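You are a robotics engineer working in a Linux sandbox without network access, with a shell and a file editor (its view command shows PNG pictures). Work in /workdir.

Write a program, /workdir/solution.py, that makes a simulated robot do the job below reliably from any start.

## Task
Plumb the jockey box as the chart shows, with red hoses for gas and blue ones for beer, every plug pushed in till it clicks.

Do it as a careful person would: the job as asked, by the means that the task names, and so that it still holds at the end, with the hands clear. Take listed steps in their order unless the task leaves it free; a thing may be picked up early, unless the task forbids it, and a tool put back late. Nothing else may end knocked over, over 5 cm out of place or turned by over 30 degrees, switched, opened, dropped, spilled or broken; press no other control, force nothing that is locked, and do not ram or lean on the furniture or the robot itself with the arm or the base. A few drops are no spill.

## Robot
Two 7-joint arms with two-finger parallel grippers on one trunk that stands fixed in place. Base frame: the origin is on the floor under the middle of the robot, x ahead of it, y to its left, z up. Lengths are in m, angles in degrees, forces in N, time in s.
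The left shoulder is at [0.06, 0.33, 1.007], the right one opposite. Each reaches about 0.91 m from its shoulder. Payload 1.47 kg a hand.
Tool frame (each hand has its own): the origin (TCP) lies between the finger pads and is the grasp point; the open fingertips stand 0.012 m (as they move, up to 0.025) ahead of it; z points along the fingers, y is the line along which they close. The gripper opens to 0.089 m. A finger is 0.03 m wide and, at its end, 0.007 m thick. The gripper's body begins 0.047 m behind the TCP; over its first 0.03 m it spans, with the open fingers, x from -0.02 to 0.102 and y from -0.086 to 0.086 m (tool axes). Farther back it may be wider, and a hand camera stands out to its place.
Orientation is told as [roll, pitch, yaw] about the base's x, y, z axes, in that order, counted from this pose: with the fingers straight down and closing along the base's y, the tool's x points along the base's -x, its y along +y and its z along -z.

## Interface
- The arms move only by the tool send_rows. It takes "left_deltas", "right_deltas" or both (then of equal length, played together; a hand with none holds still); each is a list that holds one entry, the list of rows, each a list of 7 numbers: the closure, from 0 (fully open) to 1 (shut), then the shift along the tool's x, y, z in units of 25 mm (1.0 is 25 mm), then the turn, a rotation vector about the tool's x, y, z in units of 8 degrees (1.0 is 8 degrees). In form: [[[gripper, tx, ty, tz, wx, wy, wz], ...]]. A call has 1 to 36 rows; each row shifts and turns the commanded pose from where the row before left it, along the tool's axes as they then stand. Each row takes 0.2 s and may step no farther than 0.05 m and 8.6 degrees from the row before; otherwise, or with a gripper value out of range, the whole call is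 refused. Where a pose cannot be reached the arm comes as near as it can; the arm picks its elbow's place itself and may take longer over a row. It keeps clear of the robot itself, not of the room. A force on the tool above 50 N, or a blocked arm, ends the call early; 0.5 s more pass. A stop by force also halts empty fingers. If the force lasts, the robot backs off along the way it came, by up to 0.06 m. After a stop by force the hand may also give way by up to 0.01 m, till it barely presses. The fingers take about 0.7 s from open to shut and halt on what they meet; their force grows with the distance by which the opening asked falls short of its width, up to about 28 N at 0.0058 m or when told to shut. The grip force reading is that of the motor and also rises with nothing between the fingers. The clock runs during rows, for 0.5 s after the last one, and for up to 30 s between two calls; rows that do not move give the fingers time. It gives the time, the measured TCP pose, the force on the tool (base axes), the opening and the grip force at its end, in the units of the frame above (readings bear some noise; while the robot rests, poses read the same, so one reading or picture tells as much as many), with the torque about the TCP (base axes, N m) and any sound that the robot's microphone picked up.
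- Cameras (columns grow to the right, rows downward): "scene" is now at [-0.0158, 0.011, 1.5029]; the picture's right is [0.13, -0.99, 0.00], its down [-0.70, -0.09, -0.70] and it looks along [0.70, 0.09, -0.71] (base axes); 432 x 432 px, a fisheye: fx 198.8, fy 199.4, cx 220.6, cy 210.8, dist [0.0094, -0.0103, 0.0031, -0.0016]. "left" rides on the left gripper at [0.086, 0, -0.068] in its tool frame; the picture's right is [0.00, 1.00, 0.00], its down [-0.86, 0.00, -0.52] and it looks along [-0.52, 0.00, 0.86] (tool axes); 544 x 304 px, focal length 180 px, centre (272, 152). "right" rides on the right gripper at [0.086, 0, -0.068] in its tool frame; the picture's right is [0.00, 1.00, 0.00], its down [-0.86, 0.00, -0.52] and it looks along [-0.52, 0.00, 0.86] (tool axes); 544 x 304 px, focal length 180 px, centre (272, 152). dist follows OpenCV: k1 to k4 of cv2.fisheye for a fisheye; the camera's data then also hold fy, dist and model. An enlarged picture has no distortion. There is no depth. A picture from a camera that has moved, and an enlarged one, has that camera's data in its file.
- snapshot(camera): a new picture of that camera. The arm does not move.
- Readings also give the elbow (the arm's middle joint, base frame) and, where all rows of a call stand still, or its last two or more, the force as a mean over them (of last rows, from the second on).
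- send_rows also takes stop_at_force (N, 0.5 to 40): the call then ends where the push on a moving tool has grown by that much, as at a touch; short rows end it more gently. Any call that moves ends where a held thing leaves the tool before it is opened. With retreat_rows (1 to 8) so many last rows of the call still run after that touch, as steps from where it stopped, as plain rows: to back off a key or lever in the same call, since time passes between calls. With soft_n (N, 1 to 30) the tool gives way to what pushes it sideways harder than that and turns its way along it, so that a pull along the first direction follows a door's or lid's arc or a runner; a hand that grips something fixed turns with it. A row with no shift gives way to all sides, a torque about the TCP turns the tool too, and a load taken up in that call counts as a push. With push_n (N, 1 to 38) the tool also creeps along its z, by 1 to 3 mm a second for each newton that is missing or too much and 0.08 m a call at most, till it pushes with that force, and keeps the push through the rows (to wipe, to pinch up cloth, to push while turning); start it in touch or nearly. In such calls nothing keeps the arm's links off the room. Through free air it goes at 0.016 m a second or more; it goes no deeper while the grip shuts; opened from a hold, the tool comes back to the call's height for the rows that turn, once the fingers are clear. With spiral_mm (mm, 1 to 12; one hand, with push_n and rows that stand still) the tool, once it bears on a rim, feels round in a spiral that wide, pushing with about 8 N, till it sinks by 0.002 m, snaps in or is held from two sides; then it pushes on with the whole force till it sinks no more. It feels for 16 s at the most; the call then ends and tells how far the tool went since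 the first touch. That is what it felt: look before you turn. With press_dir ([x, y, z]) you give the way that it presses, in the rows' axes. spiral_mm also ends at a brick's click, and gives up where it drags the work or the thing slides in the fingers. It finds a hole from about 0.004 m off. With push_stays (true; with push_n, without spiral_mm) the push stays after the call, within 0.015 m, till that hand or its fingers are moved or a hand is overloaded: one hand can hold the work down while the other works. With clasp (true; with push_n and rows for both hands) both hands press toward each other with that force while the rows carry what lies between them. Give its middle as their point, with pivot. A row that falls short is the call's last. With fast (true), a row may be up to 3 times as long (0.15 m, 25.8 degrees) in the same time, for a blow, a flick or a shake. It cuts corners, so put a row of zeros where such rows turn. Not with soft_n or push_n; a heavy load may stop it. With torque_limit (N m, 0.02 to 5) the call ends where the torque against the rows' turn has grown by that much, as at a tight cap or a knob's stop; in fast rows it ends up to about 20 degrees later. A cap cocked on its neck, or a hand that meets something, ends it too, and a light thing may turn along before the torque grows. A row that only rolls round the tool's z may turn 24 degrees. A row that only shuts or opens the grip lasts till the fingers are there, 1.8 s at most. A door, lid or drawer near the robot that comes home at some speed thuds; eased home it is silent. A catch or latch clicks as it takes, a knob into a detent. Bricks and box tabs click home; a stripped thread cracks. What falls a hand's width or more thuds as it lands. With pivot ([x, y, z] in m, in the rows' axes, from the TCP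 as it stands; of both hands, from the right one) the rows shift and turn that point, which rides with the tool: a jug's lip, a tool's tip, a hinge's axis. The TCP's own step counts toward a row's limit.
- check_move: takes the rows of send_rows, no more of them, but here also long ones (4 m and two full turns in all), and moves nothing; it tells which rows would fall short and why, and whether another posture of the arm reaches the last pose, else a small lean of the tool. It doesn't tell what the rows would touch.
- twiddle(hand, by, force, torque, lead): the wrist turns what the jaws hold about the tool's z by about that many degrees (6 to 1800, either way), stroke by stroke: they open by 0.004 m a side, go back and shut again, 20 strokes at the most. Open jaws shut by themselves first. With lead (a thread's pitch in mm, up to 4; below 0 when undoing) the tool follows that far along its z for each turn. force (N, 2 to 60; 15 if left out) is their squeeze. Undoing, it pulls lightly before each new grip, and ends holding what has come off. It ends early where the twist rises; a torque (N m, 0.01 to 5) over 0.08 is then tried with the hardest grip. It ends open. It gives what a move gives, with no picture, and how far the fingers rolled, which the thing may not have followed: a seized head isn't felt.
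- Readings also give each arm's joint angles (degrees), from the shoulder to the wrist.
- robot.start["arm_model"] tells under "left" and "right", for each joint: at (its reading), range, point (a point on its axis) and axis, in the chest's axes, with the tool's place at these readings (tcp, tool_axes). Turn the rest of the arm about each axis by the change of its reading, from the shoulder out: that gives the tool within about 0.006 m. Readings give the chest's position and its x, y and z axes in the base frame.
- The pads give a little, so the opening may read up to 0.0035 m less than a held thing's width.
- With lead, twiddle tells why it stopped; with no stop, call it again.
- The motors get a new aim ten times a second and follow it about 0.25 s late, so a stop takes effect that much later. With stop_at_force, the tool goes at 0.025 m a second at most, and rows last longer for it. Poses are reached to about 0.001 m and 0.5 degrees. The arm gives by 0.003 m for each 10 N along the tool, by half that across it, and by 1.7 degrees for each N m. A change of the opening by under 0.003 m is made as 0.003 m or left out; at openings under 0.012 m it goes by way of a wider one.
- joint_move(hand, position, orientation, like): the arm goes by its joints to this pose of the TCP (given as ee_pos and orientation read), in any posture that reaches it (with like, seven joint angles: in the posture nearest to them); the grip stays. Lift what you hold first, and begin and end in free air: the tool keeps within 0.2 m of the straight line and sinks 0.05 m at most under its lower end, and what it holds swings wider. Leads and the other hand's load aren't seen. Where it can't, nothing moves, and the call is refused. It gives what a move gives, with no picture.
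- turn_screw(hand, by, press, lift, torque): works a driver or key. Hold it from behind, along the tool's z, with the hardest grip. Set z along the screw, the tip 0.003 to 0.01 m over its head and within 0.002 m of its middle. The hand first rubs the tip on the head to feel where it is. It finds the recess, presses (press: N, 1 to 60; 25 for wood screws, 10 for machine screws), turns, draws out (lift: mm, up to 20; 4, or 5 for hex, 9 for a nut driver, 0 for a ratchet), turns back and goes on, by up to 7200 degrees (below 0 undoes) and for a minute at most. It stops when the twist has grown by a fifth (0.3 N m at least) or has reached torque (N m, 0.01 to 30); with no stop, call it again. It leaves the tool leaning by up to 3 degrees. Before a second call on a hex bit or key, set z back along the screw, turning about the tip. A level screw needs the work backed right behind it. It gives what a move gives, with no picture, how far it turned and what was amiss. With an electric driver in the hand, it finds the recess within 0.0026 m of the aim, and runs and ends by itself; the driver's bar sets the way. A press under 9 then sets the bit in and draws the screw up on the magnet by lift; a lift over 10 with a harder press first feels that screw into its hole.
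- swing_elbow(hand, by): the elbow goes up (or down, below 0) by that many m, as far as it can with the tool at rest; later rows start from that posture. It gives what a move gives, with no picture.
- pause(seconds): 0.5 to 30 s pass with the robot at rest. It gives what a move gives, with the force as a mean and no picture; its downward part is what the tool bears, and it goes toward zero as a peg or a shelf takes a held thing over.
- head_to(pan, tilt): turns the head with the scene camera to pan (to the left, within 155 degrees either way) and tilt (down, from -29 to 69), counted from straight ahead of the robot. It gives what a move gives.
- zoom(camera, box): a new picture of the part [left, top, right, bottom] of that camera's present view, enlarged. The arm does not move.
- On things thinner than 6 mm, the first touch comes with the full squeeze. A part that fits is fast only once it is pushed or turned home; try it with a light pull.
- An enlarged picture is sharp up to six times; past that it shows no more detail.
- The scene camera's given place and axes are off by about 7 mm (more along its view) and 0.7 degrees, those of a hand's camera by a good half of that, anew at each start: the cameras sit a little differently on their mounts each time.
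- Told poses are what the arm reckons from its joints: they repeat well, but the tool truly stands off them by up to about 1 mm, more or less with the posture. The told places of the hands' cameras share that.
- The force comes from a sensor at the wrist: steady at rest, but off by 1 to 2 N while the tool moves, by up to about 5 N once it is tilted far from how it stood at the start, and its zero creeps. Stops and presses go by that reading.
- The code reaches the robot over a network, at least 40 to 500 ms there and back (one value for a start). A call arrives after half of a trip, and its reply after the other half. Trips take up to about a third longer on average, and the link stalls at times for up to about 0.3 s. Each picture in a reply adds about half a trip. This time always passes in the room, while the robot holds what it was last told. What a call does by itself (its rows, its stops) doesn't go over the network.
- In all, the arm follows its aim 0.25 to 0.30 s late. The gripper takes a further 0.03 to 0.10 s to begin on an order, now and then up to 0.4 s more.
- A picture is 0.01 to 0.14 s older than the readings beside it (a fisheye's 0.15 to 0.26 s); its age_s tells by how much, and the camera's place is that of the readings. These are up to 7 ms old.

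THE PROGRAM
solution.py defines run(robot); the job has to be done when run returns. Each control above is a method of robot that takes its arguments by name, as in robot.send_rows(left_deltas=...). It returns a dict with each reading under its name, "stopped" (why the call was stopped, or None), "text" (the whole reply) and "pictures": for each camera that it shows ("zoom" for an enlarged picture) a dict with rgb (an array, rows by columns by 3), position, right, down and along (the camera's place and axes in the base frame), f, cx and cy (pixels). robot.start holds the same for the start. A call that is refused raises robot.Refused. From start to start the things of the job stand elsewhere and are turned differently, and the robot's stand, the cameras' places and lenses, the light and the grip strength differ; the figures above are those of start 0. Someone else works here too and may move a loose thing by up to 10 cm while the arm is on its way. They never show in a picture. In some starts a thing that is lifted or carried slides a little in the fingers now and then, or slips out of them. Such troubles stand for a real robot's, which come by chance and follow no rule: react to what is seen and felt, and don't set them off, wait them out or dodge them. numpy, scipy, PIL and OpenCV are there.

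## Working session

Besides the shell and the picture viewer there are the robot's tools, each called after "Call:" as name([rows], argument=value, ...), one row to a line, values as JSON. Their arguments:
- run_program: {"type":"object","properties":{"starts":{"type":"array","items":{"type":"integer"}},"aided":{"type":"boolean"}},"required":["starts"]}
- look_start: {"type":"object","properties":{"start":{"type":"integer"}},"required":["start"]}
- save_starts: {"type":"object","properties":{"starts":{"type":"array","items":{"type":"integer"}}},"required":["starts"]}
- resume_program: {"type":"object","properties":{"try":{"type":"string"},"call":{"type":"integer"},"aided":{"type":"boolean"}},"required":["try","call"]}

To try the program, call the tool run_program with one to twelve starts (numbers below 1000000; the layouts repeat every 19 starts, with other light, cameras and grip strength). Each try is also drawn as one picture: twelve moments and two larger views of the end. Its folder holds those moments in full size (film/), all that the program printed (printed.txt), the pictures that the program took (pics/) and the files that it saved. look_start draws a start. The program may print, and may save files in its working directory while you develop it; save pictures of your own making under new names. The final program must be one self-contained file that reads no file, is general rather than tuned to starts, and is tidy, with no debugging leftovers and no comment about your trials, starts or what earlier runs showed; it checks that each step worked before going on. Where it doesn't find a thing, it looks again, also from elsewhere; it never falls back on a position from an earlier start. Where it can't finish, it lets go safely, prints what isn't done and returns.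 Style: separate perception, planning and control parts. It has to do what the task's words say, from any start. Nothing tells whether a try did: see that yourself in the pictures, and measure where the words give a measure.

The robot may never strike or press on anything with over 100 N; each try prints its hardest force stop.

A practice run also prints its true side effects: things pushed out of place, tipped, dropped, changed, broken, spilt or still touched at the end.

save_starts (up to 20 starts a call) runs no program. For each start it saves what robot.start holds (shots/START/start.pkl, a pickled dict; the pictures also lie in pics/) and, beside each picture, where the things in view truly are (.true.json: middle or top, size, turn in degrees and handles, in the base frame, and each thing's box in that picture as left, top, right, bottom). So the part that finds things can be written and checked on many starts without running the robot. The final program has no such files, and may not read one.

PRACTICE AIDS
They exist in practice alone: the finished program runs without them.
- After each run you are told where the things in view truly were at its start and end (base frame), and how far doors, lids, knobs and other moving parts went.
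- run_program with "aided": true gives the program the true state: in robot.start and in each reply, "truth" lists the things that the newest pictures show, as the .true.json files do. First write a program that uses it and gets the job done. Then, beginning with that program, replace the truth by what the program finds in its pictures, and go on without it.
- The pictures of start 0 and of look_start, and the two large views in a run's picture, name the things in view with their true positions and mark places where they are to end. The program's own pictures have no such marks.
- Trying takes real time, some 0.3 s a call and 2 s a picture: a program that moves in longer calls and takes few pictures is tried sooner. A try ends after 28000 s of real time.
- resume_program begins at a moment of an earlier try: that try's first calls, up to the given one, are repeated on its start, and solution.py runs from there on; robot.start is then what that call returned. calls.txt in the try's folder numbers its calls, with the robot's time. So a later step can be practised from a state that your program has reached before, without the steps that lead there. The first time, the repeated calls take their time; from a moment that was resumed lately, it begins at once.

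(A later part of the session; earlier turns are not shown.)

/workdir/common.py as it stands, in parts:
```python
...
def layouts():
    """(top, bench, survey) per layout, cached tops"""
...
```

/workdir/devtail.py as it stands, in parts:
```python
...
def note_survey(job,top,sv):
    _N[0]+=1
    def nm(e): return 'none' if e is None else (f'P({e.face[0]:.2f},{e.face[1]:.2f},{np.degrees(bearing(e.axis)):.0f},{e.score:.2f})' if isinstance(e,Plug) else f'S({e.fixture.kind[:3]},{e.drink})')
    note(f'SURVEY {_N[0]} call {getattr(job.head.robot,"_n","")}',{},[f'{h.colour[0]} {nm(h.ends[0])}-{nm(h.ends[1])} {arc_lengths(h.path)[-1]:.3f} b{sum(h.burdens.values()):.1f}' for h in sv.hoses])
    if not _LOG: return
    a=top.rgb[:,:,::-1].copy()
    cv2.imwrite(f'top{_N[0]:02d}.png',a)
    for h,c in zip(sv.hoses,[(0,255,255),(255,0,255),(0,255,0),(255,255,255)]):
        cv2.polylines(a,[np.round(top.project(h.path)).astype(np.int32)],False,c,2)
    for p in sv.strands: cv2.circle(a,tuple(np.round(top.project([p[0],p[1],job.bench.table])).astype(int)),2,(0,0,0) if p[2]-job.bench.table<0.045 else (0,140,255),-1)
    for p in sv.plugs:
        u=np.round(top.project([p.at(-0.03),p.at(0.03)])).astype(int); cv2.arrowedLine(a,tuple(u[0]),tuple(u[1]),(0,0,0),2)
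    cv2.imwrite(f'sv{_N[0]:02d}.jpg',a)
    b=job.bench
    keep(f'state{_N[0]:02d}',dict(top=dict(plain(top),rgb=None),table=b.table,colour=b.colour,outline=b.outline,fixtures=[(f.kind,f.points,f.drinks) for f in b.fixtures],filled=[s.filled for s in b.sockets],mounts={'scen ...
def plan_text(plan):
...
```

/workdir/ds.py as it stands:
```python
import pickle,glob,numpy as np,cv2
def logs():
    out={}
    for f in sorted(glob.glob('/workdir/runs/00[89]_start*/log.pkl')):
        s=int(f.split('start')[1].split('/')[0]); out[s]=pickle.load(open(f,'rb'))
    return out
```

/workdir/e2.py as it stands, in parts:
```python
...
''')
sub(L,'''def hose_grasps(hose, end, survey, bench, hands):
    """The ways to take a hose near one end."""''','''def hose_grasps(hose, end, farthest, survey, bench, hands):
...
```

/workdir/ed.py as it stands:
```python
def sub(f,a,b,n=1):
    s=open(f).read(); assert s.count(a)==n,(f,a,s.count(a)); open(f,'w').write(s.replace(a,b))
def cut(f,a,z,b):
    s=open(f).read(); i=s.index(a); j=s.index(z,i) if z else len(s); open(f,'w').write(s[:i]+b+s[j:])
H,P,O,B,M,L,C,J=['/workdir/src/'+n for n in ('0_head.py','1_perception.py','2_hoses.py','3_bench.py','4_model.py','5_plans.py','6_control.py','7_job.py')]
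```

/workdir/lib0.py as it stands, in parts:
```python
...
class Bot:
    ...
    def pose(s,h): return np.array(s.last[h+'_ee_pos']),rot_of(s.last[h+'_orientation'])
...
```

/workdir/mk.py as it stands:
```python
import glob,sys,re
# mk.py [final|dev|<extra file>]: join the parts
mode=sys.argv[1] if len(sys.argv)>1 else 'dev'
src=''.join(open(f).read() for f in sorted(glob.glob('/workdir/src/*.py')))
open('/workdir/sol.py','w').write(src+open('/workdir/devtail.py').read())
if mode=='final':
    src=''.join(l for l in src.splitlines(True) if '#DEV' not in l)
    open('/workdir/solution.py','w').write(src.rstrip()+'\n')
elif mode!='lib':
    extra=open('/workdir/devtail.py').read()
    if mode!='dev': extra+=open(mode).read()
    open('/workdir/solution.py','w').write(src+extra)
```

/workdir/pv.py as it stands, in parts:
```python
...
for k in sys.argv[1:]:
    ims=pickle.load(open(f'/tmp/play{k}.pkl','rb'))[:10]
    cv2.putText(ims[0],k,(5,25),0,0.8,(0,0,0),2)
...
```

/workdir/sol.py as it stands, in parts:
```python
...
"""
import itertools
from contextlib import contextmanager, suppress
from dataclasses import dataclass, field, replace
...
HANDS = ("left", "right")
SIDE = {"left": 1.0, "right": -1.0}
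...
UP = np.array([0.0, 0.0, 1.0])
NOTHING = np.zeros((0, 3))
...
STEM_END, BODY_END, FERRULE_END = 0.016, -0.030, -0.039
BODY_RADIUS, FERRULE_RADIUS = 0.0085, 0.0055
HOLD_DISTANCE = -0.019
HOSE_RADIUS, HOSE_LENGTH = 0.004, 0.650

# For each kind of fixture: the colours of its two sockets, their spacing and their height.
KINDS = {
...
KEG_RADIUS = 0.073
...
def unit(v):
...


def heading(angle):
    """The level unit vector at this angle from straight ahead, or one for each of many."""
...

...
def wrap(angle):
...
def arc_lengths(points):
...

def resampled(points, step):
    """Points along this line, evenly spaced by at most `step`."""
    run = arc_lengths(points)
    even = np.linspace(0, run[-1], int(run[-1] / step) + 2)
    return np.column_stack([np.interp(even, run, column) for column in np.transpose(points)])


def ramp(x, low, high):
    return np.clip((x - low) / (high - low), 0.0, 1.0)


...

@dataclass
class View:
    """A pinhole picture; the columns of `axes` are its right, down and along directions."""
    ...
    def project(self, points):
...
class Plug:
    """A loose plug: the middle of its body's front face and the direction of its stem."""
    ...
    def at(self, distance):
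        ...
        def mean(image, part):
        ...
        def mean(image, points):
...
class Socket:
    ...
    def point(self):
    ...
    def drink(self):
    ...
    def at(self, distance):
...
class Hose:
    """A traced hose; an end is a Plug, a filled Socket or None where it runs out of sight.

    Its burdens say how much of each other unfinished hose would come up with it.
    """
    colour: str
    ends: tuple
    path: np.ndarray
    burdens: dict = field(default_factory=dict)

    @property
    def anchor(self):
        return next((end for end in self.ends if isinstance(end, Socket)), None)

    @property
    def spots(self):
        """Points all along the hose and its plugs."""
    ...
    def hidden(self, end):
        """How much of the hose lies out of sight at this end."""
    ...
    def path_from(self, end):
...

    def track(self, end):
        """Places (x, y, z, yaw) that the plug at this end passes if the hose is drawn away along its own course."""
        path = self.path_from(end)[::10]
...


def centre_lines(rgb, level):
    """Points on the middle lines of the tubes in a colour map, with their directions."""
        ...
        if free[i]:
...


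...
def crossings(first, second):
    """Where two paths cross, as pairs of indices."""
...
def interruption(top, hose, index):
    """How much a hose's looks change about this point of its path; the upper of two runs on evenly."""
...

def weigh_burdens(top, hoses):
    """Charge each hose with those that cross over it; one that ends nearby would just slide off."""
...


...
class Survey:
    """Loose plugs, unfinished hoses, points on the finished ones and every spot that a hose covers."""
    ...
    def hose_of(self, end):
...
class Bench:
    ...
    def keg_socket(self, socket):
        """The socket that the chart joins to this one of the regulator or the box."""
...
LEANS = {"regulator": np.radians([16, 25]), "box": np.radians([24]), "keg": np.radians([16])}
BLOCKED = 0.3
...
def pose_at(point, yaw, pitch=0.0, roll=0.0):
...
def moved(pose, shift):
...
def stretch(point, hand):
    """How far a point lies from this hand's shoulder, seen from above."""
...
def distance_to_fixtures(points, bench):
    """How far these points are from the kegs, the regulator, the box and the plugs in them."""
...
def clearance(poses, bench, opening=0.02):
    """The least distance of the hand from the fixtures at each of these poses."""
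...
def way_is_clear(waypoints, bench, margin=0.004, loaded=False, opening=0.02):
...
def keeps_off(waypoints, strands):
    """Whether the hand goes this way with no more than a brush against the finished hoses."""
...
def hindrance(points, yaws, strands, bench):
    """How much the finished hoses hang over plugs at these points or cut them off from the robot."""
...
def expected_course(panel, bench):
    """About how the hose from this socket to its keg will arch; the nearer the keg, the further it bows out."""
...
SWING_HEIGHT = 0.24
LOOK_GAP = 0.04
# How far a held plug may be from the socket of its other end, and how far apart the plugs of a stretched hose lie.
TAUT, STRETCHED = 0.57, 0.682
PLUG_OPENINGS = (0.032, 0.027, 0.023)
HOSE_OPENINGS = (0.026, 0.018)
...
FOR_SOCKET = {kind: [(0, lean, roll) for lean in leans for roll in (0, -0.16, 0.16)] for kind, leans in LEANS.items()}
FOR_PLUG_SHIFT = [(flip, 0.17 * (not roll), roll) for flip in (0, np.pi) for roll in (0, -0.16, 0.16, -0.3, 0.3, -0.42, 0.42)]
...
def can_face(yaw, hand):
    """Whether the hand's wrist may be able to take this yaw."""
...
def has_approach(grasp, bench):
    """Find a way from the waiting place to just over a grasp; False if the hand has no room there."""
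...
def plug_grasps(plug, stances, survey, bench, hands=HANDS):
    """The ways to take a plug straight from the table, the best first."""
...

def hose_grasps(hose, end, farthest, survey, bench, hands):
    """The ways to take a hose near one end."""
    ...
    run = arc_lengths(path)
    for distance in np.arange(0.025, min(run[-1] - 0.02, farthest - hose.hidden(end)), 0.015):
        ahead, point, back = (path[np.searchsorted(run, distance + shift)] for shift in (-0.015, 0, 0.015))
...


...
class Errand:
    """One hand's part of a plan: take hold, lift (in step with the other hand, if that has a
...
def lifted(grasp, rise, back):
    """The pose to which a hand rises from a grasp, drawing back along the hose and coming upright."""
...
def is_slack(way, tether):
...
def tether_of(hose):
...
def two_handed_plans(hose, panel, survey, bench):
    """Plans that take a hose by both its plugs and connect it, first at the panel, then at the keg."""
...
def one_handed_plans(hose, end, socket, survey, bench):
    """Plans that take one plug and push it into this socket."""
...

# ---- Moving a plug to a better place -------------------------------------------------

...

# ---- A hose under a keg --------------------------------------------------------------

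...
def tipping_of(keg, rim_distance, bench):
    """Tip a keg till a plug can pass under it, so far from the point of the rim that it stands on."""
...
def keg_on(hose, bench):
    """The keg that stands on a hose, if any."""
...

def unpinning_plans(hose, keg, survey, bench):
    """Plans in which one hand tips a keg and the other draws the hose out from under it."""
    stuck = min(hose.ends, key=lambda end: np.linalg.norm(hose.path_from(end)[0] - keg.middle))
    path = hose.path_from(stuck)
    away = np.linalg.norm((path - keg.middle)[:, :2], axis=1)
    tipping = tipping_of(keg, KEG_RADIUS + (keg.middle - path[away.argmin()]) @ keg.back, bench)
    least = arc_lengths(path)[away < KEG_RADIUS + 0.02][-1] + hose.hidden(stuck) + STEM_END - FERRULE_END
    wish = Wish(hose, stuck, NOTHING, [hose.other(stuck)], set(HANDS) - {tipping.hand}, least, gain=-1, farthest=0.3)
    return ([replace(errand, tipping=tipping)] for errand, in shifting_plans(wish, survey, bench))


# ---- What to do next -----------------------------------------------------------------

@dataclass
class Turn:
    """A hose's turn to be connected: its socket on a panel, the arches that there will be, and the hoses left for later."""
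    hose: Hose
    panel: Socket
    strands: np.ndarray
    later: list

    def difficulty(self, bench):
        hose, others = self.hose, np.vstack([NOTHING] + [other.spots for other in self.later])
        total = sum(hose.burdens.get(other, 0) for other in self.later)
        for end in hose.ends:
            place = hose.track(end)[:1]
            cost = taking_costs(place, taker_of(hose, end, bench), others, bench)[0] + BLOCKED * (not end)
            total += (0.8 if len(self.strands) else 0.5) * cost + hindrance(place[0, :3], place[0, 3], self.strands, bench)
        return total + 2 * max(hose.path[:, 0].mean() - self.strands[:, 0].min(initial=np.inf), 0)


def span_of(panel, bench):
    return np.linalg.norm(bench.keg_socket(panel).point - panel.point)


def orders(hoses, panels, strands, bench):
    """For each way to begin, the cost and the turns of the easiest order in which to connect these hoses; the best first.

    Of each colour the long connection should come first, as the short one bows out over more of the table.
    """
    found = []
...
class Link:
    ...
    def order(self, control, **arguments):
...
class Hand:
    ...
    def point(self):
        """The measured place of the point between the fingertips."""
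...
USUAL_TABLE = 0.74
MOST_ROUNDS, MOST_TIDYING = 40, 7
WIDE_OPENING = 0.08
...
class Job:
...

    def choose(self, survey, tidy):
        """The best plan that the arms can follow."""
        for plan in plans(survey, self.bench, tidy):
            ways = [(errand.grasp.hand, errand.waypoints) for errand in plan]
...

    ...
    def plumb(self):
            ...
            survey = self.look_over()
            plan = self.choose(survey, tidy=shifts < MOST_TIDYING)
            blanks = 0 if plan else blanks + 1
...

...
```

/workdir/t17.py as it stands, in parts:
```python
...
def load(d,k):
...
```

View /workdir/v/a.png

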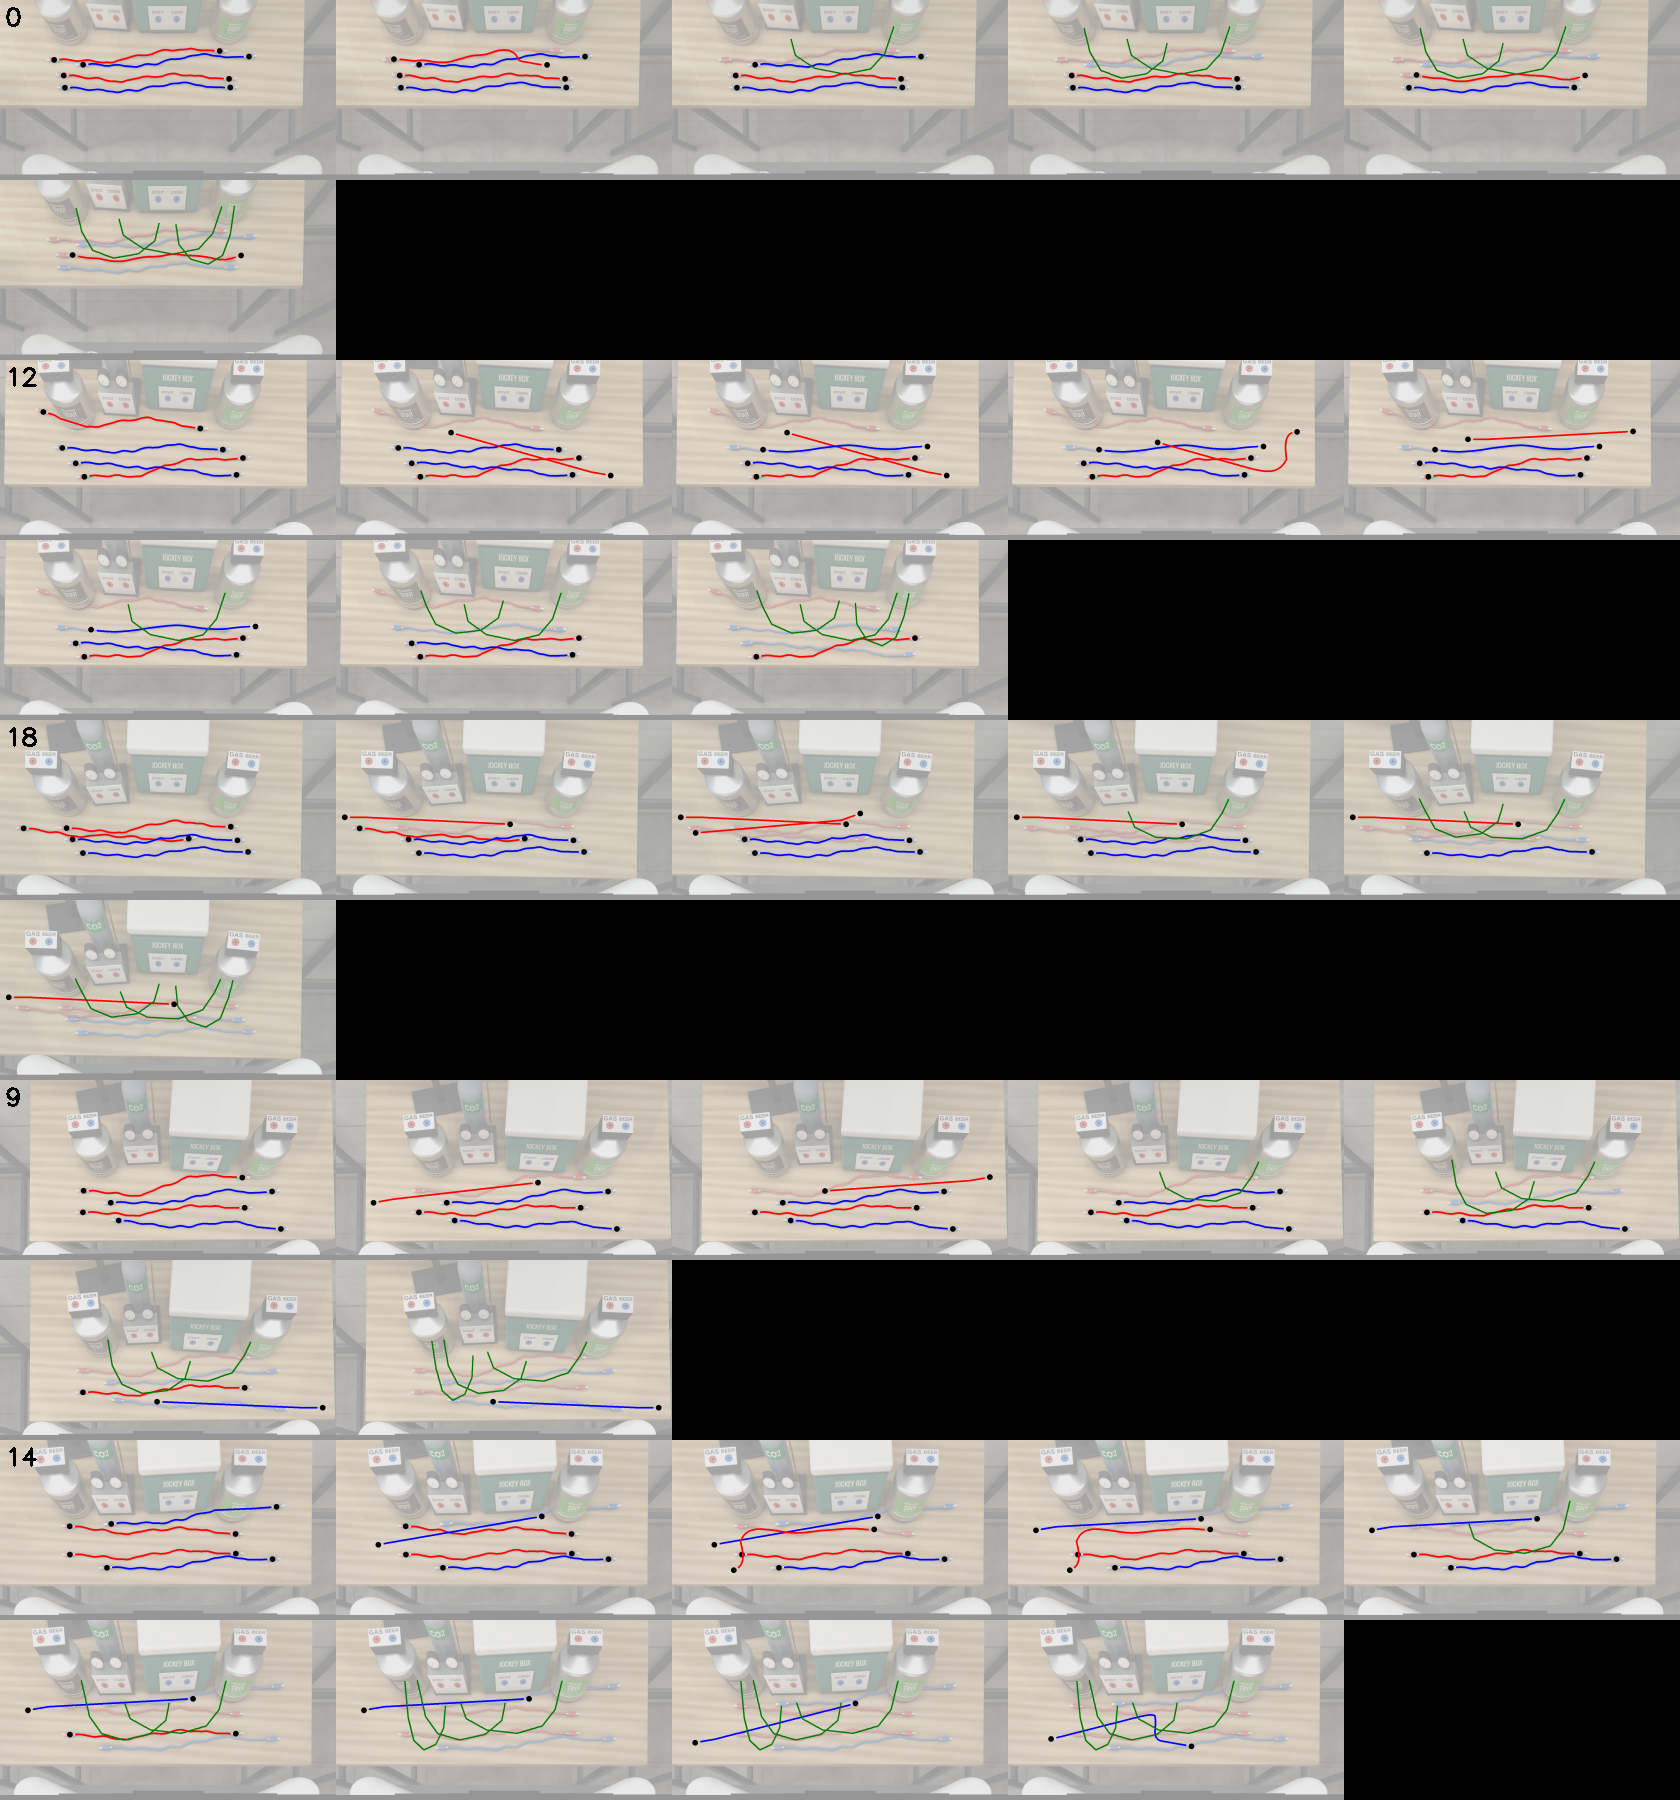

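```bash
cd /workdir && cat > e5.py <<'E'
from ed import *
# ---- perception side
sub(O,'''    Its burdens say how much of each other unfinished hose would come up with it.
''','''    It lies `under` the other unfinished hoses that cross over it.
''')
sub(O,"    burdens: dict = field(default_factory=dict)\n","    under: set = field(default_factory=set)\n")
cut(O,'    def track(self','def centre_lines','''    def line(self, end):
        """Points about a centimetre apart from the tip of the plug at this end to the tip of the other."""
        def tip(some):
            path = self.path_from(some)
            beyond = min(self.hidden(some), 0.06) + STEM_END - FERRULE_END
            return some.at(STEM_END) if some else path[0] + beyond * unit(path[0] - path[:10][-1])

        points = np.vstack([tip(end), self.path_from(end)[::5], tip(self.other(end))])
        return points_along(points, np.linspace(0, arc_lengths(points)[-1], LINE_POINTS))


''')
cut(O,'def weigh_burdens','@dataclass\nclass Survey','''def sort_out_crossings(top, hoses):
    for pair in itertools.combinations(hoses, 2):
        for indices in crossings(pair[0].path, pair[1].path):
            (upper, _), (lower, _) = sorted(zip(pair, indices), key=lambda part: interruption(top, *part))
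            lower.under.add(upper)


''')
sub(O,"    weigh_burdens(top, hoses)","    sort_out_crossings(top, hoses)")
cut(H,'def resampled(','def ramp','''def points_along(line, runs):
    """The points that lie so far along a line."""
    return np.stack([np.interp(runs, arc_lengths(line), column) for column in np.transpose(line)], -1)


def resampled(line, step):
    """Points along a line, evenly spaced by at most `step`."""
    length = arc_lengths(line)[-1]
    return points_along(line, np.linspace(0, length, int(length / step) + 2))


''')
sub(H,"HOSE_RADIUS, HOSE_LENGTH = 0.004, 0.650\n","HOSE_RADIUS, HOSE_LENGTH = 0.004, 0.650\nLINE_POINTS = 76\n")
sub(H,"import itertools\n","import functools\nimport itertools\n")
sub(L,"# How far a held plug may be from the socket of its other end, and how far apart the plugs of a stretched hose lie.\nTAUT, STRETCHED = 0.57, 0.682\n",
 "# How far a held plug may be from the socket of its other end, and how far apart the tips of a stretched hose lie.\nTAUT, STRETCHED = 0.57, 0.752\n")
sub(L,"def hose_grasps(hose, end, farthest, survey, bench, hands):","def hose_grasps(hose, end, survey, bench, hands):")
sub(L,"farthest - hose.hidden(end)), 0.015)","HOSE_LENGTH / 2 - hose.hidden(end)), 0.015)")
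cut(L,'# ---- Moving a plug to a better place','# ---- A hose under a keg','''# ---- Looking ahead -------------------------------------------------------------------
# Here a hose is a line of points from one plug's tip to the other's. Lines come in stacks, so
# that many ways in which a hose might lie are weighed at once.

def plugs_on(lines):
    """Where the plug at the start of each of these lines is held, and the way that it points."""
    outward = unit((lines[:, 0] - lines[:, 5]) * [1, 1, 0])
    return lines[:, 0] - (STEM_END - HOLD_DISTANCE) * outward, np.arctan2(outward[:, 1], outward[:, 0])


def taking_costs(lines, hand, bench):
    """How hard it is for this hand to take the plug at the start of each line, other hoses aside.

    At about BLOCKED it has to be shifted first, and at twice that it can only be drawn away by its hose.
    """
    points, yaws = plugs_on(lines)
    reach, inside = stretch(points, hand), bench.inside(points)
    poses = np.column_stack(np.broadcast_arrays(*points.T[:2], bench.table + BODY_RADIUS, yaws, -LEANS["box"][0], 0))
    return (3 * np.maximum(reach - 0.55, 0) + 3 * np.maximum(0.24 - reach, 0) + 2 * np.maximum(0.07 - inside, 0)
            + 2 * BLOCKED * (ramp(clearance(poses, bench, PLUG_OPENINGS[0]), 0.02, -0.035) + ramp(inside, 0.03, 0.0))
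            + np.maximum(np.abs(wrap(SIDE[hand] * yaws - np.radians(100))) - np.radians(90), 0))


def gaps(lines, others):
    """How far, seen from above, each point of a line is from the other line."""
    first, second = (some[..., 0] + 1j * some[..., 1] for some in (lines, others))
    return np.abs(first[:, :, None] - second[:, None]).min(2)


def crowding(lines, others):
    """How much another hose, and more so its plugs, is in the way of the fingers at the start of each line."""
    room = np.minimum(gaps(lines[:, 2:6], others), gaps(lines[:, 2:6], others[:, np.r_[1:5, -5:-1]]) - 0.006).min(1)
    return 1.7 * BLOCKED * ramp(room, 0.036, 0.0)


def burden(uppers, lowers):
    """How much of a hose comes up with one that it lies on; one that ends nearby just slides off."""
    runs = np.linspace(0, STRETCHED, LINE_POINTS)
    return 2 * BLOCKED * np.max((gaps(uppers, lowers) < 0.008) * ramp(np.minimum(runs, runs[::-1]), 0, 0.27), axis=1)


def highest(values):
    return functools.reduce(np.maximum, values, np.zeros((1, 1)))


def span_of(panel, bench):
    return np.linalg.norm(bench.keg_socket(panel).point - panel.point)


class Outlook:
    """How hard it will be to connect the loose hoses, in each order in which that can be done.

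    A finished hose arches over the table and the hoses that are still on it. The arches that are there or come
    next count the most, as there is time to get out from under the others.
    """
    ARCH_WEIGHTS = (1.5, 1.5, 0.7, 0.5)

    def __init__(self, survey, bench, shifted=None, lays=None):
        """With `lays`, it is for each of the ways in which the `shifted` hose may come to lie."""
        self.bench, self.hoses = bench, [hose for hose in survey.hoses if not hose.anchor]
        self.panels = [socket for socket in bench.sockets if not socket.on_keg and not socket.filled]
        lines = {hose: lays.lines if hose is shifted else hose.line(hose.ends[0])[None] for hose in self.hoses}
        ends = {hose: sorted([line, line[:, ::-1]], key=lambda end: -end[:, 0, 1].mean()) for hose, line in lines.items()}
        arches = {None: survey.strands, **{panel: expected_course(panel, bench) for panel in self.panels}}
        self.taking = {hose: sum(taking_costs(end, hand, bench) for end, hand in zip(ends[hose], HANDS)) for hose in self.hoses}
        self.crowded, self.burdened, self.hindered = {}, {}, {}
        for hose, other in itertools.permutations(self.hoses, 2):
            is_under = other in hose.under
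            if shifted in (hose, other) and (lays.high or not (is_under or hose in other.under)):
                is_under = other is shifted
            self.crowded[hose, other] = np.array([crowding(end, lines[other]) for end in ends[hose]])
            self.burdened[hose, other] = burden(lines[other], lines[hose]) if is_under else 0
        for hose, (panel, strands) in itertools.product(self.hoses, arches.items()):
            depth = np.maximum(lines[hose][..., 0].mean(1) - strands[:, 0].min(initial=np.inf), 0)
            self.hindered[hose, panel] = np.array([hindrance(*plugs_on(end), strands, bench) for end in ends[hose]] + [1.2 * depth])

    def difficulty(self, hose, panel, later, built):
        """Of each colour the long connection should come first, as the short one bows out over more of the table."""
        longer = any(other.colour == panel.colour and other not in built and span_of(other, self.bench) > span_of(panel, self.bench)
                     for other in self.panels)
        return (self.taking[hose] * (1.5 if built else 1) + highest(self.crowded[hose, other] for other in later).sum(0)
                + highest(weight * self.hindered[hose, arch] for arch, weight in zip((None,) + built, self.ARCH_WEIGHTS)).sum(0)
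                + sum(self.burdened[hose, other] for other in later) + 2 * BLOCKED * longer)

    def beginnings(self):
        """For each hose and socket to begin with, the cost of the easiest order."""
        costs = {}
        for hoses, panels in itertools.product(itertools.permutations(self.hoses), itertools.permutations(self.panels, len(self.hoses))):
            if hoses and all(hose.colour == panel.colour for hose, panel in zip(hoses, panels)):
                cost = sum(self.difficulty(hoses[i], panels[i], hoses[i + 1:], panels[:i]) for i in range(len(hoses)))
                costs[hoses[0], panels[0]] = np.minimum(cost, costs.get((hoses[0], panels[0]), np.inf))
        return costs

    def cost(self):
        return np.min(list(self.beginnings().values()), axis=0)


# ---- Moving a hose to a better place -------------------------------------------------

@dataclass
class Lays:
    """Ways in which a hose may lie once one end has been laid down anew: its lines from that end, and
    the roots from which it runs straight there.

    Held low, a hose is drawn along its own course. Held `high`, it stretches out, and its other plug comes
    straight toward the hand. Either way it has to be pulled; pushed back along itself, it bulges and springs.
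    """
    high: bool
    lines: np.ndarray
    roots: np.ndarray
    costs: np.ndarray

    @classmethod
    def of(cls, line, high, anchored, survey, bench):
        tips = np.array(list(itertools.product(np.arange(0.2, 0.72, 0.015), np.arange(-0.68, 0.69, 0.02), [bench.table + BODY_RADIUS])))
        length, travel = arc_lengths(line)[-1], np.linalg.norm(tips - line[0], axis=1)
        reaches = np.minimum(0.33 + travel + (high or anchored), length)
        roots = points_along(line, reaches)
        spans = np.linalg.norm(tips - roots, axis=1)
        slack = (STRETCHED if high or anchored else np.linalg.norm(line[0] - roots, axis=1)) - spans
        runs = np.linspace(0, STRETCHED if high else length, LINE_POINTS)[:, None]
        lines = np.where((runs < spans)[..., None], tips + runs[..., None] * unit(roots - tips), points_along(line, reaches + runs - spans))
        good = (travel > 0.04) & (bench.inside(tips) > 0.03) & (slack > 0.11 if anchored else slack < 0.03)
        lays = cls(high, lines.swapaxes(0, 1), roots, 0.07 * travel + (0.3 if anchored else 1) * np.maximum(slack - 0.01, 0)).only(good)
        near_part = lays.lines[:, :50:3]
        lays.costs += ramp(distance_to_fixtures(near_part, bench).min(1), 0.03, 0)
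        return lays.only(cKDTree(survey.strands[:, :2]).query(near_part[..., :2])[0].min(1) > 0.02 * high - 0.001)

    def only(self, rows):
        return Lays(self.high, self.lines[rows], self.roots[rows], self.costs[rows])

    def holds(self, grasp, start):
        """The poses of a hand with this grasp that lay the end down, and the effort to get there from `start`."""
        points, yaws = plugs_on(self.lines)
        points, turns = points - grasp.lead * heading(yaws), wrap(yaws + grasp.flip - start[3])
        travel = np.linalg.norm((points - start[:3])[:, :2], axis=1)
        return (np.column_stack(np.broadcast_arrays(*points.T, start[3] + turns, grasp.pose[4], 0)),
                self.costs + 0.03 * np.abs(turns) + (not self.high) * (0.02 + 0.2 * travel + grasp.lead)
                + 2 * np.maximum(stretch(points, grasp.hand) - 0.58, 0))


def swing(grasp, lift, pose, root, bench):
    """Waypoints on which a hand raises a hose, swings it about `root` into line with a pose, and draws it there."""
    def raised(like, span):
        offset = (like[:3] - root) * [1, 1, 0]
        spot = root + (min(np.linalg.norm(offset), span) - 0.07) * unit(offset)
        return pose_at(np.r_[spot[:2], bench.table + SWING_HEIGHT], like[3], pose[4])

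    return [raised(lift, np.inf), raised(pose, STRETCHED - STEM_END + HOLD_DISTANCE - grasp.lead), raised(pose, np.inf)]


def way_down(grasp, pose):
    """The last waypoints before a hand lays a hose down at this pose; they lay its dangling end out."""
    return [moved(pose, grasp.rise * UP + 0.3 * grasp.lead * heading(pose[3] + grasp.flip)), moved(pose, 0.012 * UP)]


def can_lay(grasp, way, tether, survey, bench):
    return (all(can_face(pose[3], grasp.hand) for pose in way) and is_slack(way, tether)
            and way_is_clear(way, bench, loaded=True, opening=grasp.opening) and keeps_off(way, survey.strands))


def free_end_costs(lines, hose, anchor, survey, bench):
    """How hard it is to take the free plug of a hose that is plugged in at `anchor`, for each of these lines."""
    others = (crowding(lines, other.line(other.ends[0])[None]) for other in survey.hoses if other is not hose)
    return (taking_costs(lines, HANDS[int(bench.keg_socket(anchor).point[1] < anchor.point[1])], bench)
            + highest(others)[0] + hindrance(*plugs_on(lines), survey.strands, bench))


def ways_aside(grasp, start, anchor, survey, bench):
    """Ways to lay down a held plug whose hose has been plugged in at `anchor`, the best first."""
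    lays = Lays.of(np.linspace(start[:3], anchor.at(STEM_END), LINE_POINTS), False, True, survey, bench)
    poses, efforts = lays.holds(grasp, start)
    costs = efforts + free_end_costs(lays.lines, survey.hose_of(grasp.plug), anchor, survey, bench)
    ways = (way_down(grasp, pose) for pose in poses[np.argsort(costs)[:200]])
    return itertools.islice((way for way in ways if can_lay(grasp, [start] + way, anchor.at(FERRULE_END), survey, bench)), 10)


@dataclass
class Shift:
    """A way to lay a hose down anew: how hard the job is after it, what it takes, and how far it moves each end."""
    hose: Hose
    grasp: Grasp
    pose: np.ndarray
    root: np.ndarray
    after: float
    effort: float
    moves: dict

    def plans(self, survey, bench):
        """Its plan, if the hand has room for it."""
        grasp = self.grasp
        lift = lifted(grasp, grasp.rise, 0.005 + 0.1 * grasp.lead)
        way = ([] if self.root is None else swing(grasp, lift, self.pose, self.root, bench)) + way_down(grasp, self.pose)
        if (has_approach(grasp, bench) and way_is_clear([grasp.pose, lift], bench) and keeps_off([grasp.pose, lift], survey.strands)
                and can_lay(grasp, [lift] + way, tether_of(self.hose), survey, bench)):
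            yield [Errand(grasp, [lift], way)]


def shifts_by(hose, end, survey, bench, hands=HANDS, least=0.0):
    """The best shifts of a hose by this end that move its other end by `least` or more."""
    grasps = plug_grasps(end, FOR_PLUG_SHIFT, survey, bench, hands) + list(hose_grasps(hose, end, survey, bench, hands))
    grasps, line = sorted(grasps, key=lambda grasp: grasp.cost)[:24], hose.line(end)
    can_rise = not hose.anchor and cKDTree(survey.strands[:, :2]).query(line[:45, :2])[0].min() > 0.02
    for high in {False, bool(can_rise)}:
        lays = Lays.of(line, high, bool(hose.anchor), survey, bench)
        lays = lays.only(np.linalg.norm(lays.lines[:, -1] - line[-1], axis=1) >= least)
        if not grasps or not len(lays.lines):
            continue
        after = (free_end_costs(lays.lines, hose, hose.anchor, survey, bench) if hose.anchor
                 else Outlook(survey, bench, hose, lays).cost())
        upset = 0.1 + high * sum(0.4 * burden(other.line(other.ends[0])[None], line[None])[0] for other in hose.under)
        for grasp in grasps:
            poses, efforts = lays.holds(grasp, grasp.pose)
            for i in np.argsort(after + efforts)[[0, 3, 10, 30, 80]] if len(poses) > 80 else range(0, len(poses), 16):
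                moves = dict(zip((end, hose.other(end)), np.linalg.norm((lays.lines[i] - line)[[0, -1], :2], axis=1)))
                yield Shift(hose, grasp, poses[i], lays.roots[i] if high else None, after[i], upset + efforts[i] + 0.4 * grasp.cost, moves)


''')
cut(L,'def unpinning_plans(',None,'''def unpinning_plans(hose, keg, survey, bench):
    """Plans in which one hand tips a keg and the other draws the hose out from under it."""
    stuck = min(hose.ends, key=lambda end: np.linalg.norm(hose.path_from(end)[0] - keg.middle))
    line = hose.line(stuck)
    away = np.linalg.norm((line - keg.middle)[:, :2], axis=1)
    tipping = tipping_of(keg, KEG_RADIUS + (keg.middle - line[away.argmin()]) @ keg.back, bench)
    shifts = shifts_by(hose, hose.other(stuck), survey, bench, set(HANDS) - {tipping.hand}, arc_lengths(line)[away < KEG_RADIUS + 0.02][-1])
    for shift in sorted(shifts, key=lambda shift: shift.after + shift.effort):
        yield from ([replace(errand, tipping=tipping)] for errand, in shift.plans(survey, bench))


# ---- What to do next -----------------------------------------------------------------

def shifting_options(hose, now, survey, bench):
    """Costs and plans of the shifts that make the job easier than it is `now`, or at least move a plug that cannot be taken.

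    A hose that hangs over the table's edge is taken by that end.
    """
    ends = [end for end in hose.ends if not isinstance(end, Socket)]
    hanging = [end for end in ends if bench.inside(hose.line(end)[:30]).min() < -0.04]
    stuck = [end for end in ends if not plug_grasps(end, FOR_SOCKET["box"], survey, bench)]
    for end in hanging or ends:
        for shift in shifts_by(hose, end, survey, bench):
            if shift.after < now - 0.06:
                yield shift.after + shift.effort, shift.plans(survey, bench)
            elif any(shift.moves[some] > 0.06 for some in stuck or ends):
                yield shift.after + shift.effort + (0.4 if stuck else 1.2), shift.plans(survey, bench)


def best_first(options):
    return (plan for _, some in sorted(options, key=lambda option: option[0]) for plan in itertools.islice(some, 10))


def plans_for(survey, bench, patient):
    """First comes a hose that is plugged in at one end only or lies under a keg; then whatever leaves the easiest job.

    Unless `patient`, hoses are shifted only if none can be connected.
    """
    for hose in survey.hoses:
        if hose.anchor:
            end = hose.other(hose.anchor)
            yield from one_handed_plans(hose, end, bench.keg_socket(hose.anchor), survey, bench)
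            now = free_end_costs(hose.line(end)[None], hose, hose.anchor, survey, bench)[0]
            yield from itertools.islice(best_first(shifting_options(hose, now, survey, bench)), 20)
        elif keg_on(hose, bench):
            yield from itertools.islice(unpinning_plans(hose, keg_on(hose, bench), survey, bench), 20)
    beginnings, options = Outlook(survey, bench).beginnings(), []
    free = [hose for hose in survey.hoses if not hose.anchor and not keg_on(hose, bench)]
    for (hose, panel), (cost,) in beginnings.items():
        if hose in free:
            options += [(cost, two_handed_plans(hose, panel, survey, bench))]
            options += [(cost + 1.5, one_handed_plans(hose, end, panel, survey, bench)) for end in hose.ends]
    for hose in free:
        options += [(cost + 1.0 * (not patient), some) for cost, some in shifting_options(hose, min(beginnings.values())[0], survey, bench)]
    yield from itertools.islice(best_first(options), 100)


def plans(survey, bench, patient=True):
    """Every plan worth trying, the best first; the last ones chance pushing a finished hose aside."""
    yield from plans_for(survey, bench, patient)
    if len(survey.strands):
        yield from plans_for(replace(survey, strands=NOTHING), bench, patient)
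''')
sub(J,"def choose(self, survey, tidy):","def choose(self, survey, patient):")
sub(J,"plans(survey, self.bench, tidy)","plans(survey, self.bench, patient)")
sub(J,"tidy=shifts < MOST_TIDYING","patient=shifts < MOST_SHIFTS")
sub(J,"MOST_ROUNDS, MOST_TIDYING = 40, 7","MOST_ROUNDS, MOST_SHIFTS = 40, 8")
sub('/workdir/devtail.py'," b{sum(h.burdens.values()):.1f}'"," u{len(h.under)}'")
E
python e5.py && python mk.py lib && cat > t16.py <<'E'
from common import *
import sys,re
# play the planner through with its own hose model plus noise
SEED=int(os.environ.get('SEED',0)); RNG=np.random.default_rng(SEED)
def follow(h,e):
    g=e.grasp; end=g.plug or min(h.ends,key=lambda x:abs(arc_lengths(h.path_from(x))[np.linalg.norm(h.path_from(x)-g.pose[:3],axis=1).argmin()]+0.02+h.hidden(x)-g.behind))
    line=h.line(end); goal=e.carry[-1]; ax=heading(goal[3]+g.flip); high=len(e.carry)>2
    tip=np.r_[goal[:2],0.7485]+(0.035+g.behind)*ax+[RNG.normal(0,0.002+0.2*g.behind),0,0]
    length=arc_lengths(line)[-1]; reach=min(0.33+np.linalg.norm(tip-line[0])+high,length); root=points_along(line,reach); span=np.linalg.norm(tip-root)
    runs=np.linspace(0,0.752 if high else length,76)
    pts=np.where((runs<span)[:,None],tip+runs[:,None]*unit(root-tip),points_along(line,reach+runs-span))
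    pts[:,0]+=np.linspace(0,1,76)*RNG.normal(0,0.002+0.05*np.linalg.norm(pts[-1]-line[-1])); pts=resampled(pts,0.002)
    def plug(p,q):
        ax=unit((p-q)*[1,1,0]); return Plug(h.colour,np.r_[p[:2],0.7485]-STEM_END*ax,ax,0.99)
    return Hose(h.colour,(plug(pts[0],pts[25]),plug(pts[-1],pts[-26])),pts[28:-28]*[1,1,0]+[0,0,0.744]),high
def redo(sv,hs,strands):
    return Survey([e for h in hs for e in h.ends if e],hs,strands,np.vstack([strands]+[h.spots*[1,1,0]+[dx,0,0.744] for h in hs for dx in (-0.004,0,0.004)]))
def play(k,top,b,sv):
    out=[]; n=0; T=0; ims=[]
    for it in range(16):
        if not sv.hoses: break
        t0=time.time(); P=next(plans(sv,b,n<8),None); T=max(T,time.time()-t0)
        pickle.dump((b,sv),open(f'/tmp/st{k}_{it}.pkl','wb'))
        im=top.rgb[:,:,::-1]//3+150
        for h in sv.hoses: cv2.polylines(im,[np.round(top.project(h.path)).astype(np.int32)],False,(0,0,255) if h.colour=='red' else (255,0,0),5); [cv2.circle(im,tuple(np.round(top.project(e.at(-0.015))).astype(int)),12,(0,0,0),-1) for e in h.ends if e]
        for p in sv.strands: cv2.circle(im,tuple(np.round(top.project([p[0],p[1],b.table])).astype(int)),3,(0,120,0),-1)
        ims.append(cv2.resize(im[150:900,150:1550],(336,180),interpolation=cv2.INTER_AREA))
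        if P is None: out.append('NONE'); break
        out.append(f'<{Outlook(sv,b).cost()[0]:.1f}>') if 'v' in sys.argv else 0
        g=P[0].grasp; h=min((x for x in sv.hoses if x.colour==g.colour),key=lambda x:np.linalg.norm((x.spots-g.pose[:3])[:,:2],axis=1).min())
        rest=[x for x in sv.hoses if x is not h]; over=[x for x in rest if h in x.under]
        for x in rest: x.under.discard(h)
        if len(P)==2:
            for e in P: e.socket.filled=True
            out.append(f"[{P[0].socket.fixture.kind[:3]}-{P[0].socket.drink[0]} x{h.path[:,0].mean():.2f}"+(f" u{len(h.under)}" if h.under else '')+"]"); n=0
            sv=redo(sv,rest,np.vstack([sv.strands,expected_course(P[0].socket,b)]))
        elif P[0].socket: out.append('ONE '+plan_text(P)); break
        else:
            out.append(re.sub(r' o\d\d|,-?\d+(?=[ ,)])','',plan_text(P)).replace('0.','.').replace(' -> ','>')); n+=1
            new,high=follow(h,P[0])
            for x in rest:
                if crossings(new.path,x.path):
                    if x in h.under and not high: new.under.add(x)
                    else: x.under.add(new)
            sv=redo(sv,rest+[new],sv.strands)
    print(k,f'{T:.0f}s',' '.join(out),flush=True); pickle.dump(ims,open(f'/tmp/play{k}.pkl','wb'))
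if not os.path.exists('/tmp/lay.pkl') or 'new' in sys.argv: pickle.dump(list(layouts()),open('/tmp/lay.pkl','wb'))
ks=[a for a in sys.argv[1:] if a.isdigit()]
LAY=[l for l in pickle.load(open('/tmp/lay.pkl','rb')) if not ks or str(l[0]) in ks]
import multiprocessing as mp
with mp.Pool(2) as p: p.starmap(play,LAY,1)
E
time OMP_NUM_THREADS=1 python t16.py new v
```

```text
1 3s <3.8> R r(.38,-.09)>(.31,-.39) <2.2> R r(.46,-.18,r17 HI)>(.34,-.47) <1.5> L b(.49,.28,r-17 HI)>(.28,.51) <0.9> L b(.41,.37 HI)>(.33,.61) <0.6> L r(.45,.28)>(.37,.29) <0.5> [reg-c x0.37] <0.5> [reg-s x0.36] <0.5> R b(.35,-.17)>(.41,-.45) <0.1> [box-s x0.33] <0.1> [box-c x0.36]
0 2s <1.6> L r(.60,.47 HI)>(.48,.55) <0.7> R b(.49,-.25 HI)>(.48,-.43) <0.5> L b(.58,.35 HI)>(.45,.33) <0.4> [reg-c x0.54] <0.3> L r(.54,.43)>(.49,.43) <0.2> [box-s x0.53] <0.1> [box-c x0.49] <0.9> L r(.49,.43)>(.49,.53) <0.9> L r hose.24(.53,.09 flip)>(.48,-.02) <0.6> L r(.50,.42 HI)>(.55,.57) <0.1> R r(.44,-.11)>(.47,-.11) <0.0> L r(.55,.57 HI)>(.48,.65) <0.0> R r(.47,-.04 HI)>(.48,-.45) <0.8> L r hose.04(.51,.19)>(.48,.22) <0.0> R r(.49,-.42)>(.51,-.49) <0.0> ONE L r(0.48,0.20,94) o32 -> reg-stout@-0
3 3s <2.7> L r(.52,.28 HI)>(.41,.49) <1.6> L r(.50,.37 HI)>(.39,.39) <0.9> R r(.51,-.19 HI)>(.32,-.61) <0.4> L b(.46,.35)>(.43,.39) <0.2> [box-s x0.45] <0.4> R b(.46,-.31)>(.39,-.31) <0.1> [reg-c x0.44] <0.1> [box-c x0.43] <0.1> [reg-s x0.35]
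2 3s <1.5> R b(.50,-.47)>(.37,-.57) <0.5> L b(.36,.25 HI)>(.37,.29) <0.3> L r(.49,.37 HI)>(.43,.47) <0.1> [reg-c x0.46] <0.4> L b(.51,.10)>(.52,.15) <0.2> [box-s x0.45] <0.3> R b(.37,-.40 HI)>(.35,-.63) <0.7> L b hose.04(.37,.01 HI)>(.35,.06) <0.2> [reg-s x0.41] <0.1> [box-c x0.35]
5 3s <2.7> R r hose.06(.31,-.23)>(.42,-.37) <1.3> R b(.57,-.44 flip)>(.54,-.55) <0.9> R r(.36,-.20)>(.38,-.37) <0.3> [reg-c x0.46] <0.5> [reg-s x0.41] <0.8> L b(.36,.16 HI)>(.34,.21) <0.6> R b(.48,-.46 HI)>(.36,-.47) <0.4> [box-s x0.49] <0.1> [box-c x0.35]
4 3s <2.7> L r(.31,.26 HI)>(.40,.49) <1.6> L b(.44,.11,r-24 HI)>(.24,.21) <0.7> L r(.40,.28,r-9 HI)>(.27,.47) <0.2> L b(.24,.21 HI)>(.32,.39) <0.1> [box-s x0.36] <0.3> R r(.40,-.21)>(.36,-.23) <0.1> [reg-c x0.33] <0.1> [box-c x0.25] <0.1> [reg-s x0.32]
7 3s <1.6> L r(.55,.47 HI)>(.42,.55) <0.9> R b(.52,-.29 HI)>(.53,-.37) <0.7> R r(.49,-.18,r-17)>(.42,-.21) <0.4> R b(.47,-.33)>(.48,-.41) <0.2> [box-s x0.52] <0.3> [reg-c x0.47] <0.3> [reg-s x0.46] <0.0> [box-c x0.44]
6 3s <2.7> L b(.55,.18,r-24 HI)>(.43,.17) <1.6> L r(.46,.37 HI)>(.46,.55) <0.9> R r(.42,-.31 HI)>(.39,-.39) <0.7> R b(.44,-.46)>(.39,-.51) <0.5> [reg-c x0.49] <1.1> L b(.50,.16)>(.37,.17) <0.6> [box-s x0.49] <0.5> L r(.40,.30)>(.44,.31) <0.4> [box-c x0.41] <0.3> L r(.44,.31)>(.40,.31) <0.2> R r(.40,-.37 flip)>(.38,-.47) <0.2> L r(.41,.21 flip)>(.37,.21) <0.1> [reg-s x0.39]
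8 3s <2.2> R r(.37,-.21,r17)>(.32,-.39) <1.1> L r(.39,.31,r-9 HI)>(.27,.45) <0.5> R b(.29,-.42 HI)>(.29,-.59) <0.1> [box-s x0.37] <0.1> [reg-c x0.32] <0.1> [reg-s x0.32] <0.1> [box-c x0.28]
9 4s <1.9> R b(.39,-.43 flip HI)>(.35,-.45) <1.3> L r(.39,.35 HI)>(.22,.51) <0.7> R b(.23,-.47)>(.27,-.55) <0.3> [reg-c x0.31] <0.2> [box-s x0.34] <0.2> [reg-s x0.31] <0.1> [box-c x0.25]
10 3s <2.4> L r(.42,.32 flip HI)>(.26,.45) <1.1> R b(.39,-.58 HI)>(.40,-.65) <0.7> R b(.28,-.43)>(.22,-.63) <0.3> R r(.27,-.24 HI)>(.27,-.49) <0.2> [box-s x0.39] <0.2> [reg-c x0.35] <0.1> [reg-s x0.27] <0.1> [box-c x0.23]
11 3s <1.9> R b(.34,-.47 HI)>(.26,-.47) <1.1> R r(.38,-.29 HI)>(.37,-.41) <0.5> [reg-c x0.38] <0.7> L b(.36,.19)>(.25,.49) <0.4> [box-s x0.29] <0.4> R r(.31,-.28 flip)>(.29,-.37) <0.1> [reg-s x0.33] <0.0> [box-c x0.25]
12 3s <2.0> R r(.57,-.13,r9 TIP HI)>(.37,-.51) <1.2> L r(.57,.16,r-17)>(.43,.17) <0.3> [box-s x0.48] <0.4> L b(.42,.38 HI)>(.39,.43) <0.3> [reg-c x0.43] <0.3> R r(.44,-.31)>(.44,-.43) <0.1> [box-c x0.39] <0.1> [reg-s x0.40]
13 3s <1.2> R r(.34,-.46 HI)>(.41,-.63) <0.6> R b(.39,-.50,r17)>(.35,-.51) <0.3> [reg-c x0.41] <0.3> [box-s x0.37] <0.7> R b(.31,-.53 HI)>(.27,-.65) <0.3> R r(.34,-.32 flip)>(.32,-.41) <0.0> [reg-s x0.32] <0.0> [box-c x0.27]
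14 3s <3.4> L b(.50,.23,r-24 TIP HI)>(.30,.61) <1.8> L r(.49,.41,r-24 HI)>(.30,.45) <0.8> R b(.44,-.06 HI)>(.30,-.53) <0.9> R b(.35,-.43)>(.35,-.49) <0.4> [reg-c x0.37] <0.4> [reg-s x0.38] <0.4> L b(.32,.20)>(.29,.25) <0.1> [box-s x0.33] <0.1> [box-c x0.33]
15 3s <2.4> R r(.39,-.36,r-17 HI)>(.32,-.39) <1.3> L r(.48,.35 flip HI)>(.33,.47) <0.7> L b(.30,.19)>(.29,.27) <0.4> [reg-c x0.38] <0.5> [box-s x0.38] <0.5> [reg-s x0.34] <0.4> [box-c x0.33]
16 3s <1.3> R r(.52,-.29,r9 HI)>(.53,-.45) <0.6> L r(.48,.42)>(.44,.61) <0.5> L r(.53,.24 HI)>(.39,.47) <0.9> L r(.38,.47 HI)>(.52,.49) <0.4> [box-s x0.48] <0.6> [reg-c x0.52] <0.5> [box-c x0.40] <0.5> L r hose.04(.44,-.02 flip)>(.40,-.04) <0.0> [reg-s x0.43]
17 3s <2.2> L r(.45,.39,r-9 HI)>(.44,.61) <0.8> R r(.44,-.17 HI)>(.28,-.21) <0.3> R b(.36,-.31 HI)>(.32,-.45) <0.2> [reg-c x0.44] <0.2> [reg-s x0.33] <0.1> [box-s x0.36] <0.0> [box-c x0.31]
18 3s <2.0> R r(.41,-.26,r24 HI)>(.40,-.43) <0.8> R b(.35,-.29)>(.28,-.45) <0.5> R r(.35,-.08)>(.37,-.31) <0.4> L b(.34,.24,r-17 HI)>(.26,.55) <0.2> L b(.30,.35 HI)>(.30,.65) <0.1> [reg-c x0.40] <0.1> [reg-s x0.36] <0.1> [box-s x0.27] <0.0> [box-c x0.29]
real	3m27.533s
user	5m58.686s
sys	0m7.998s
```

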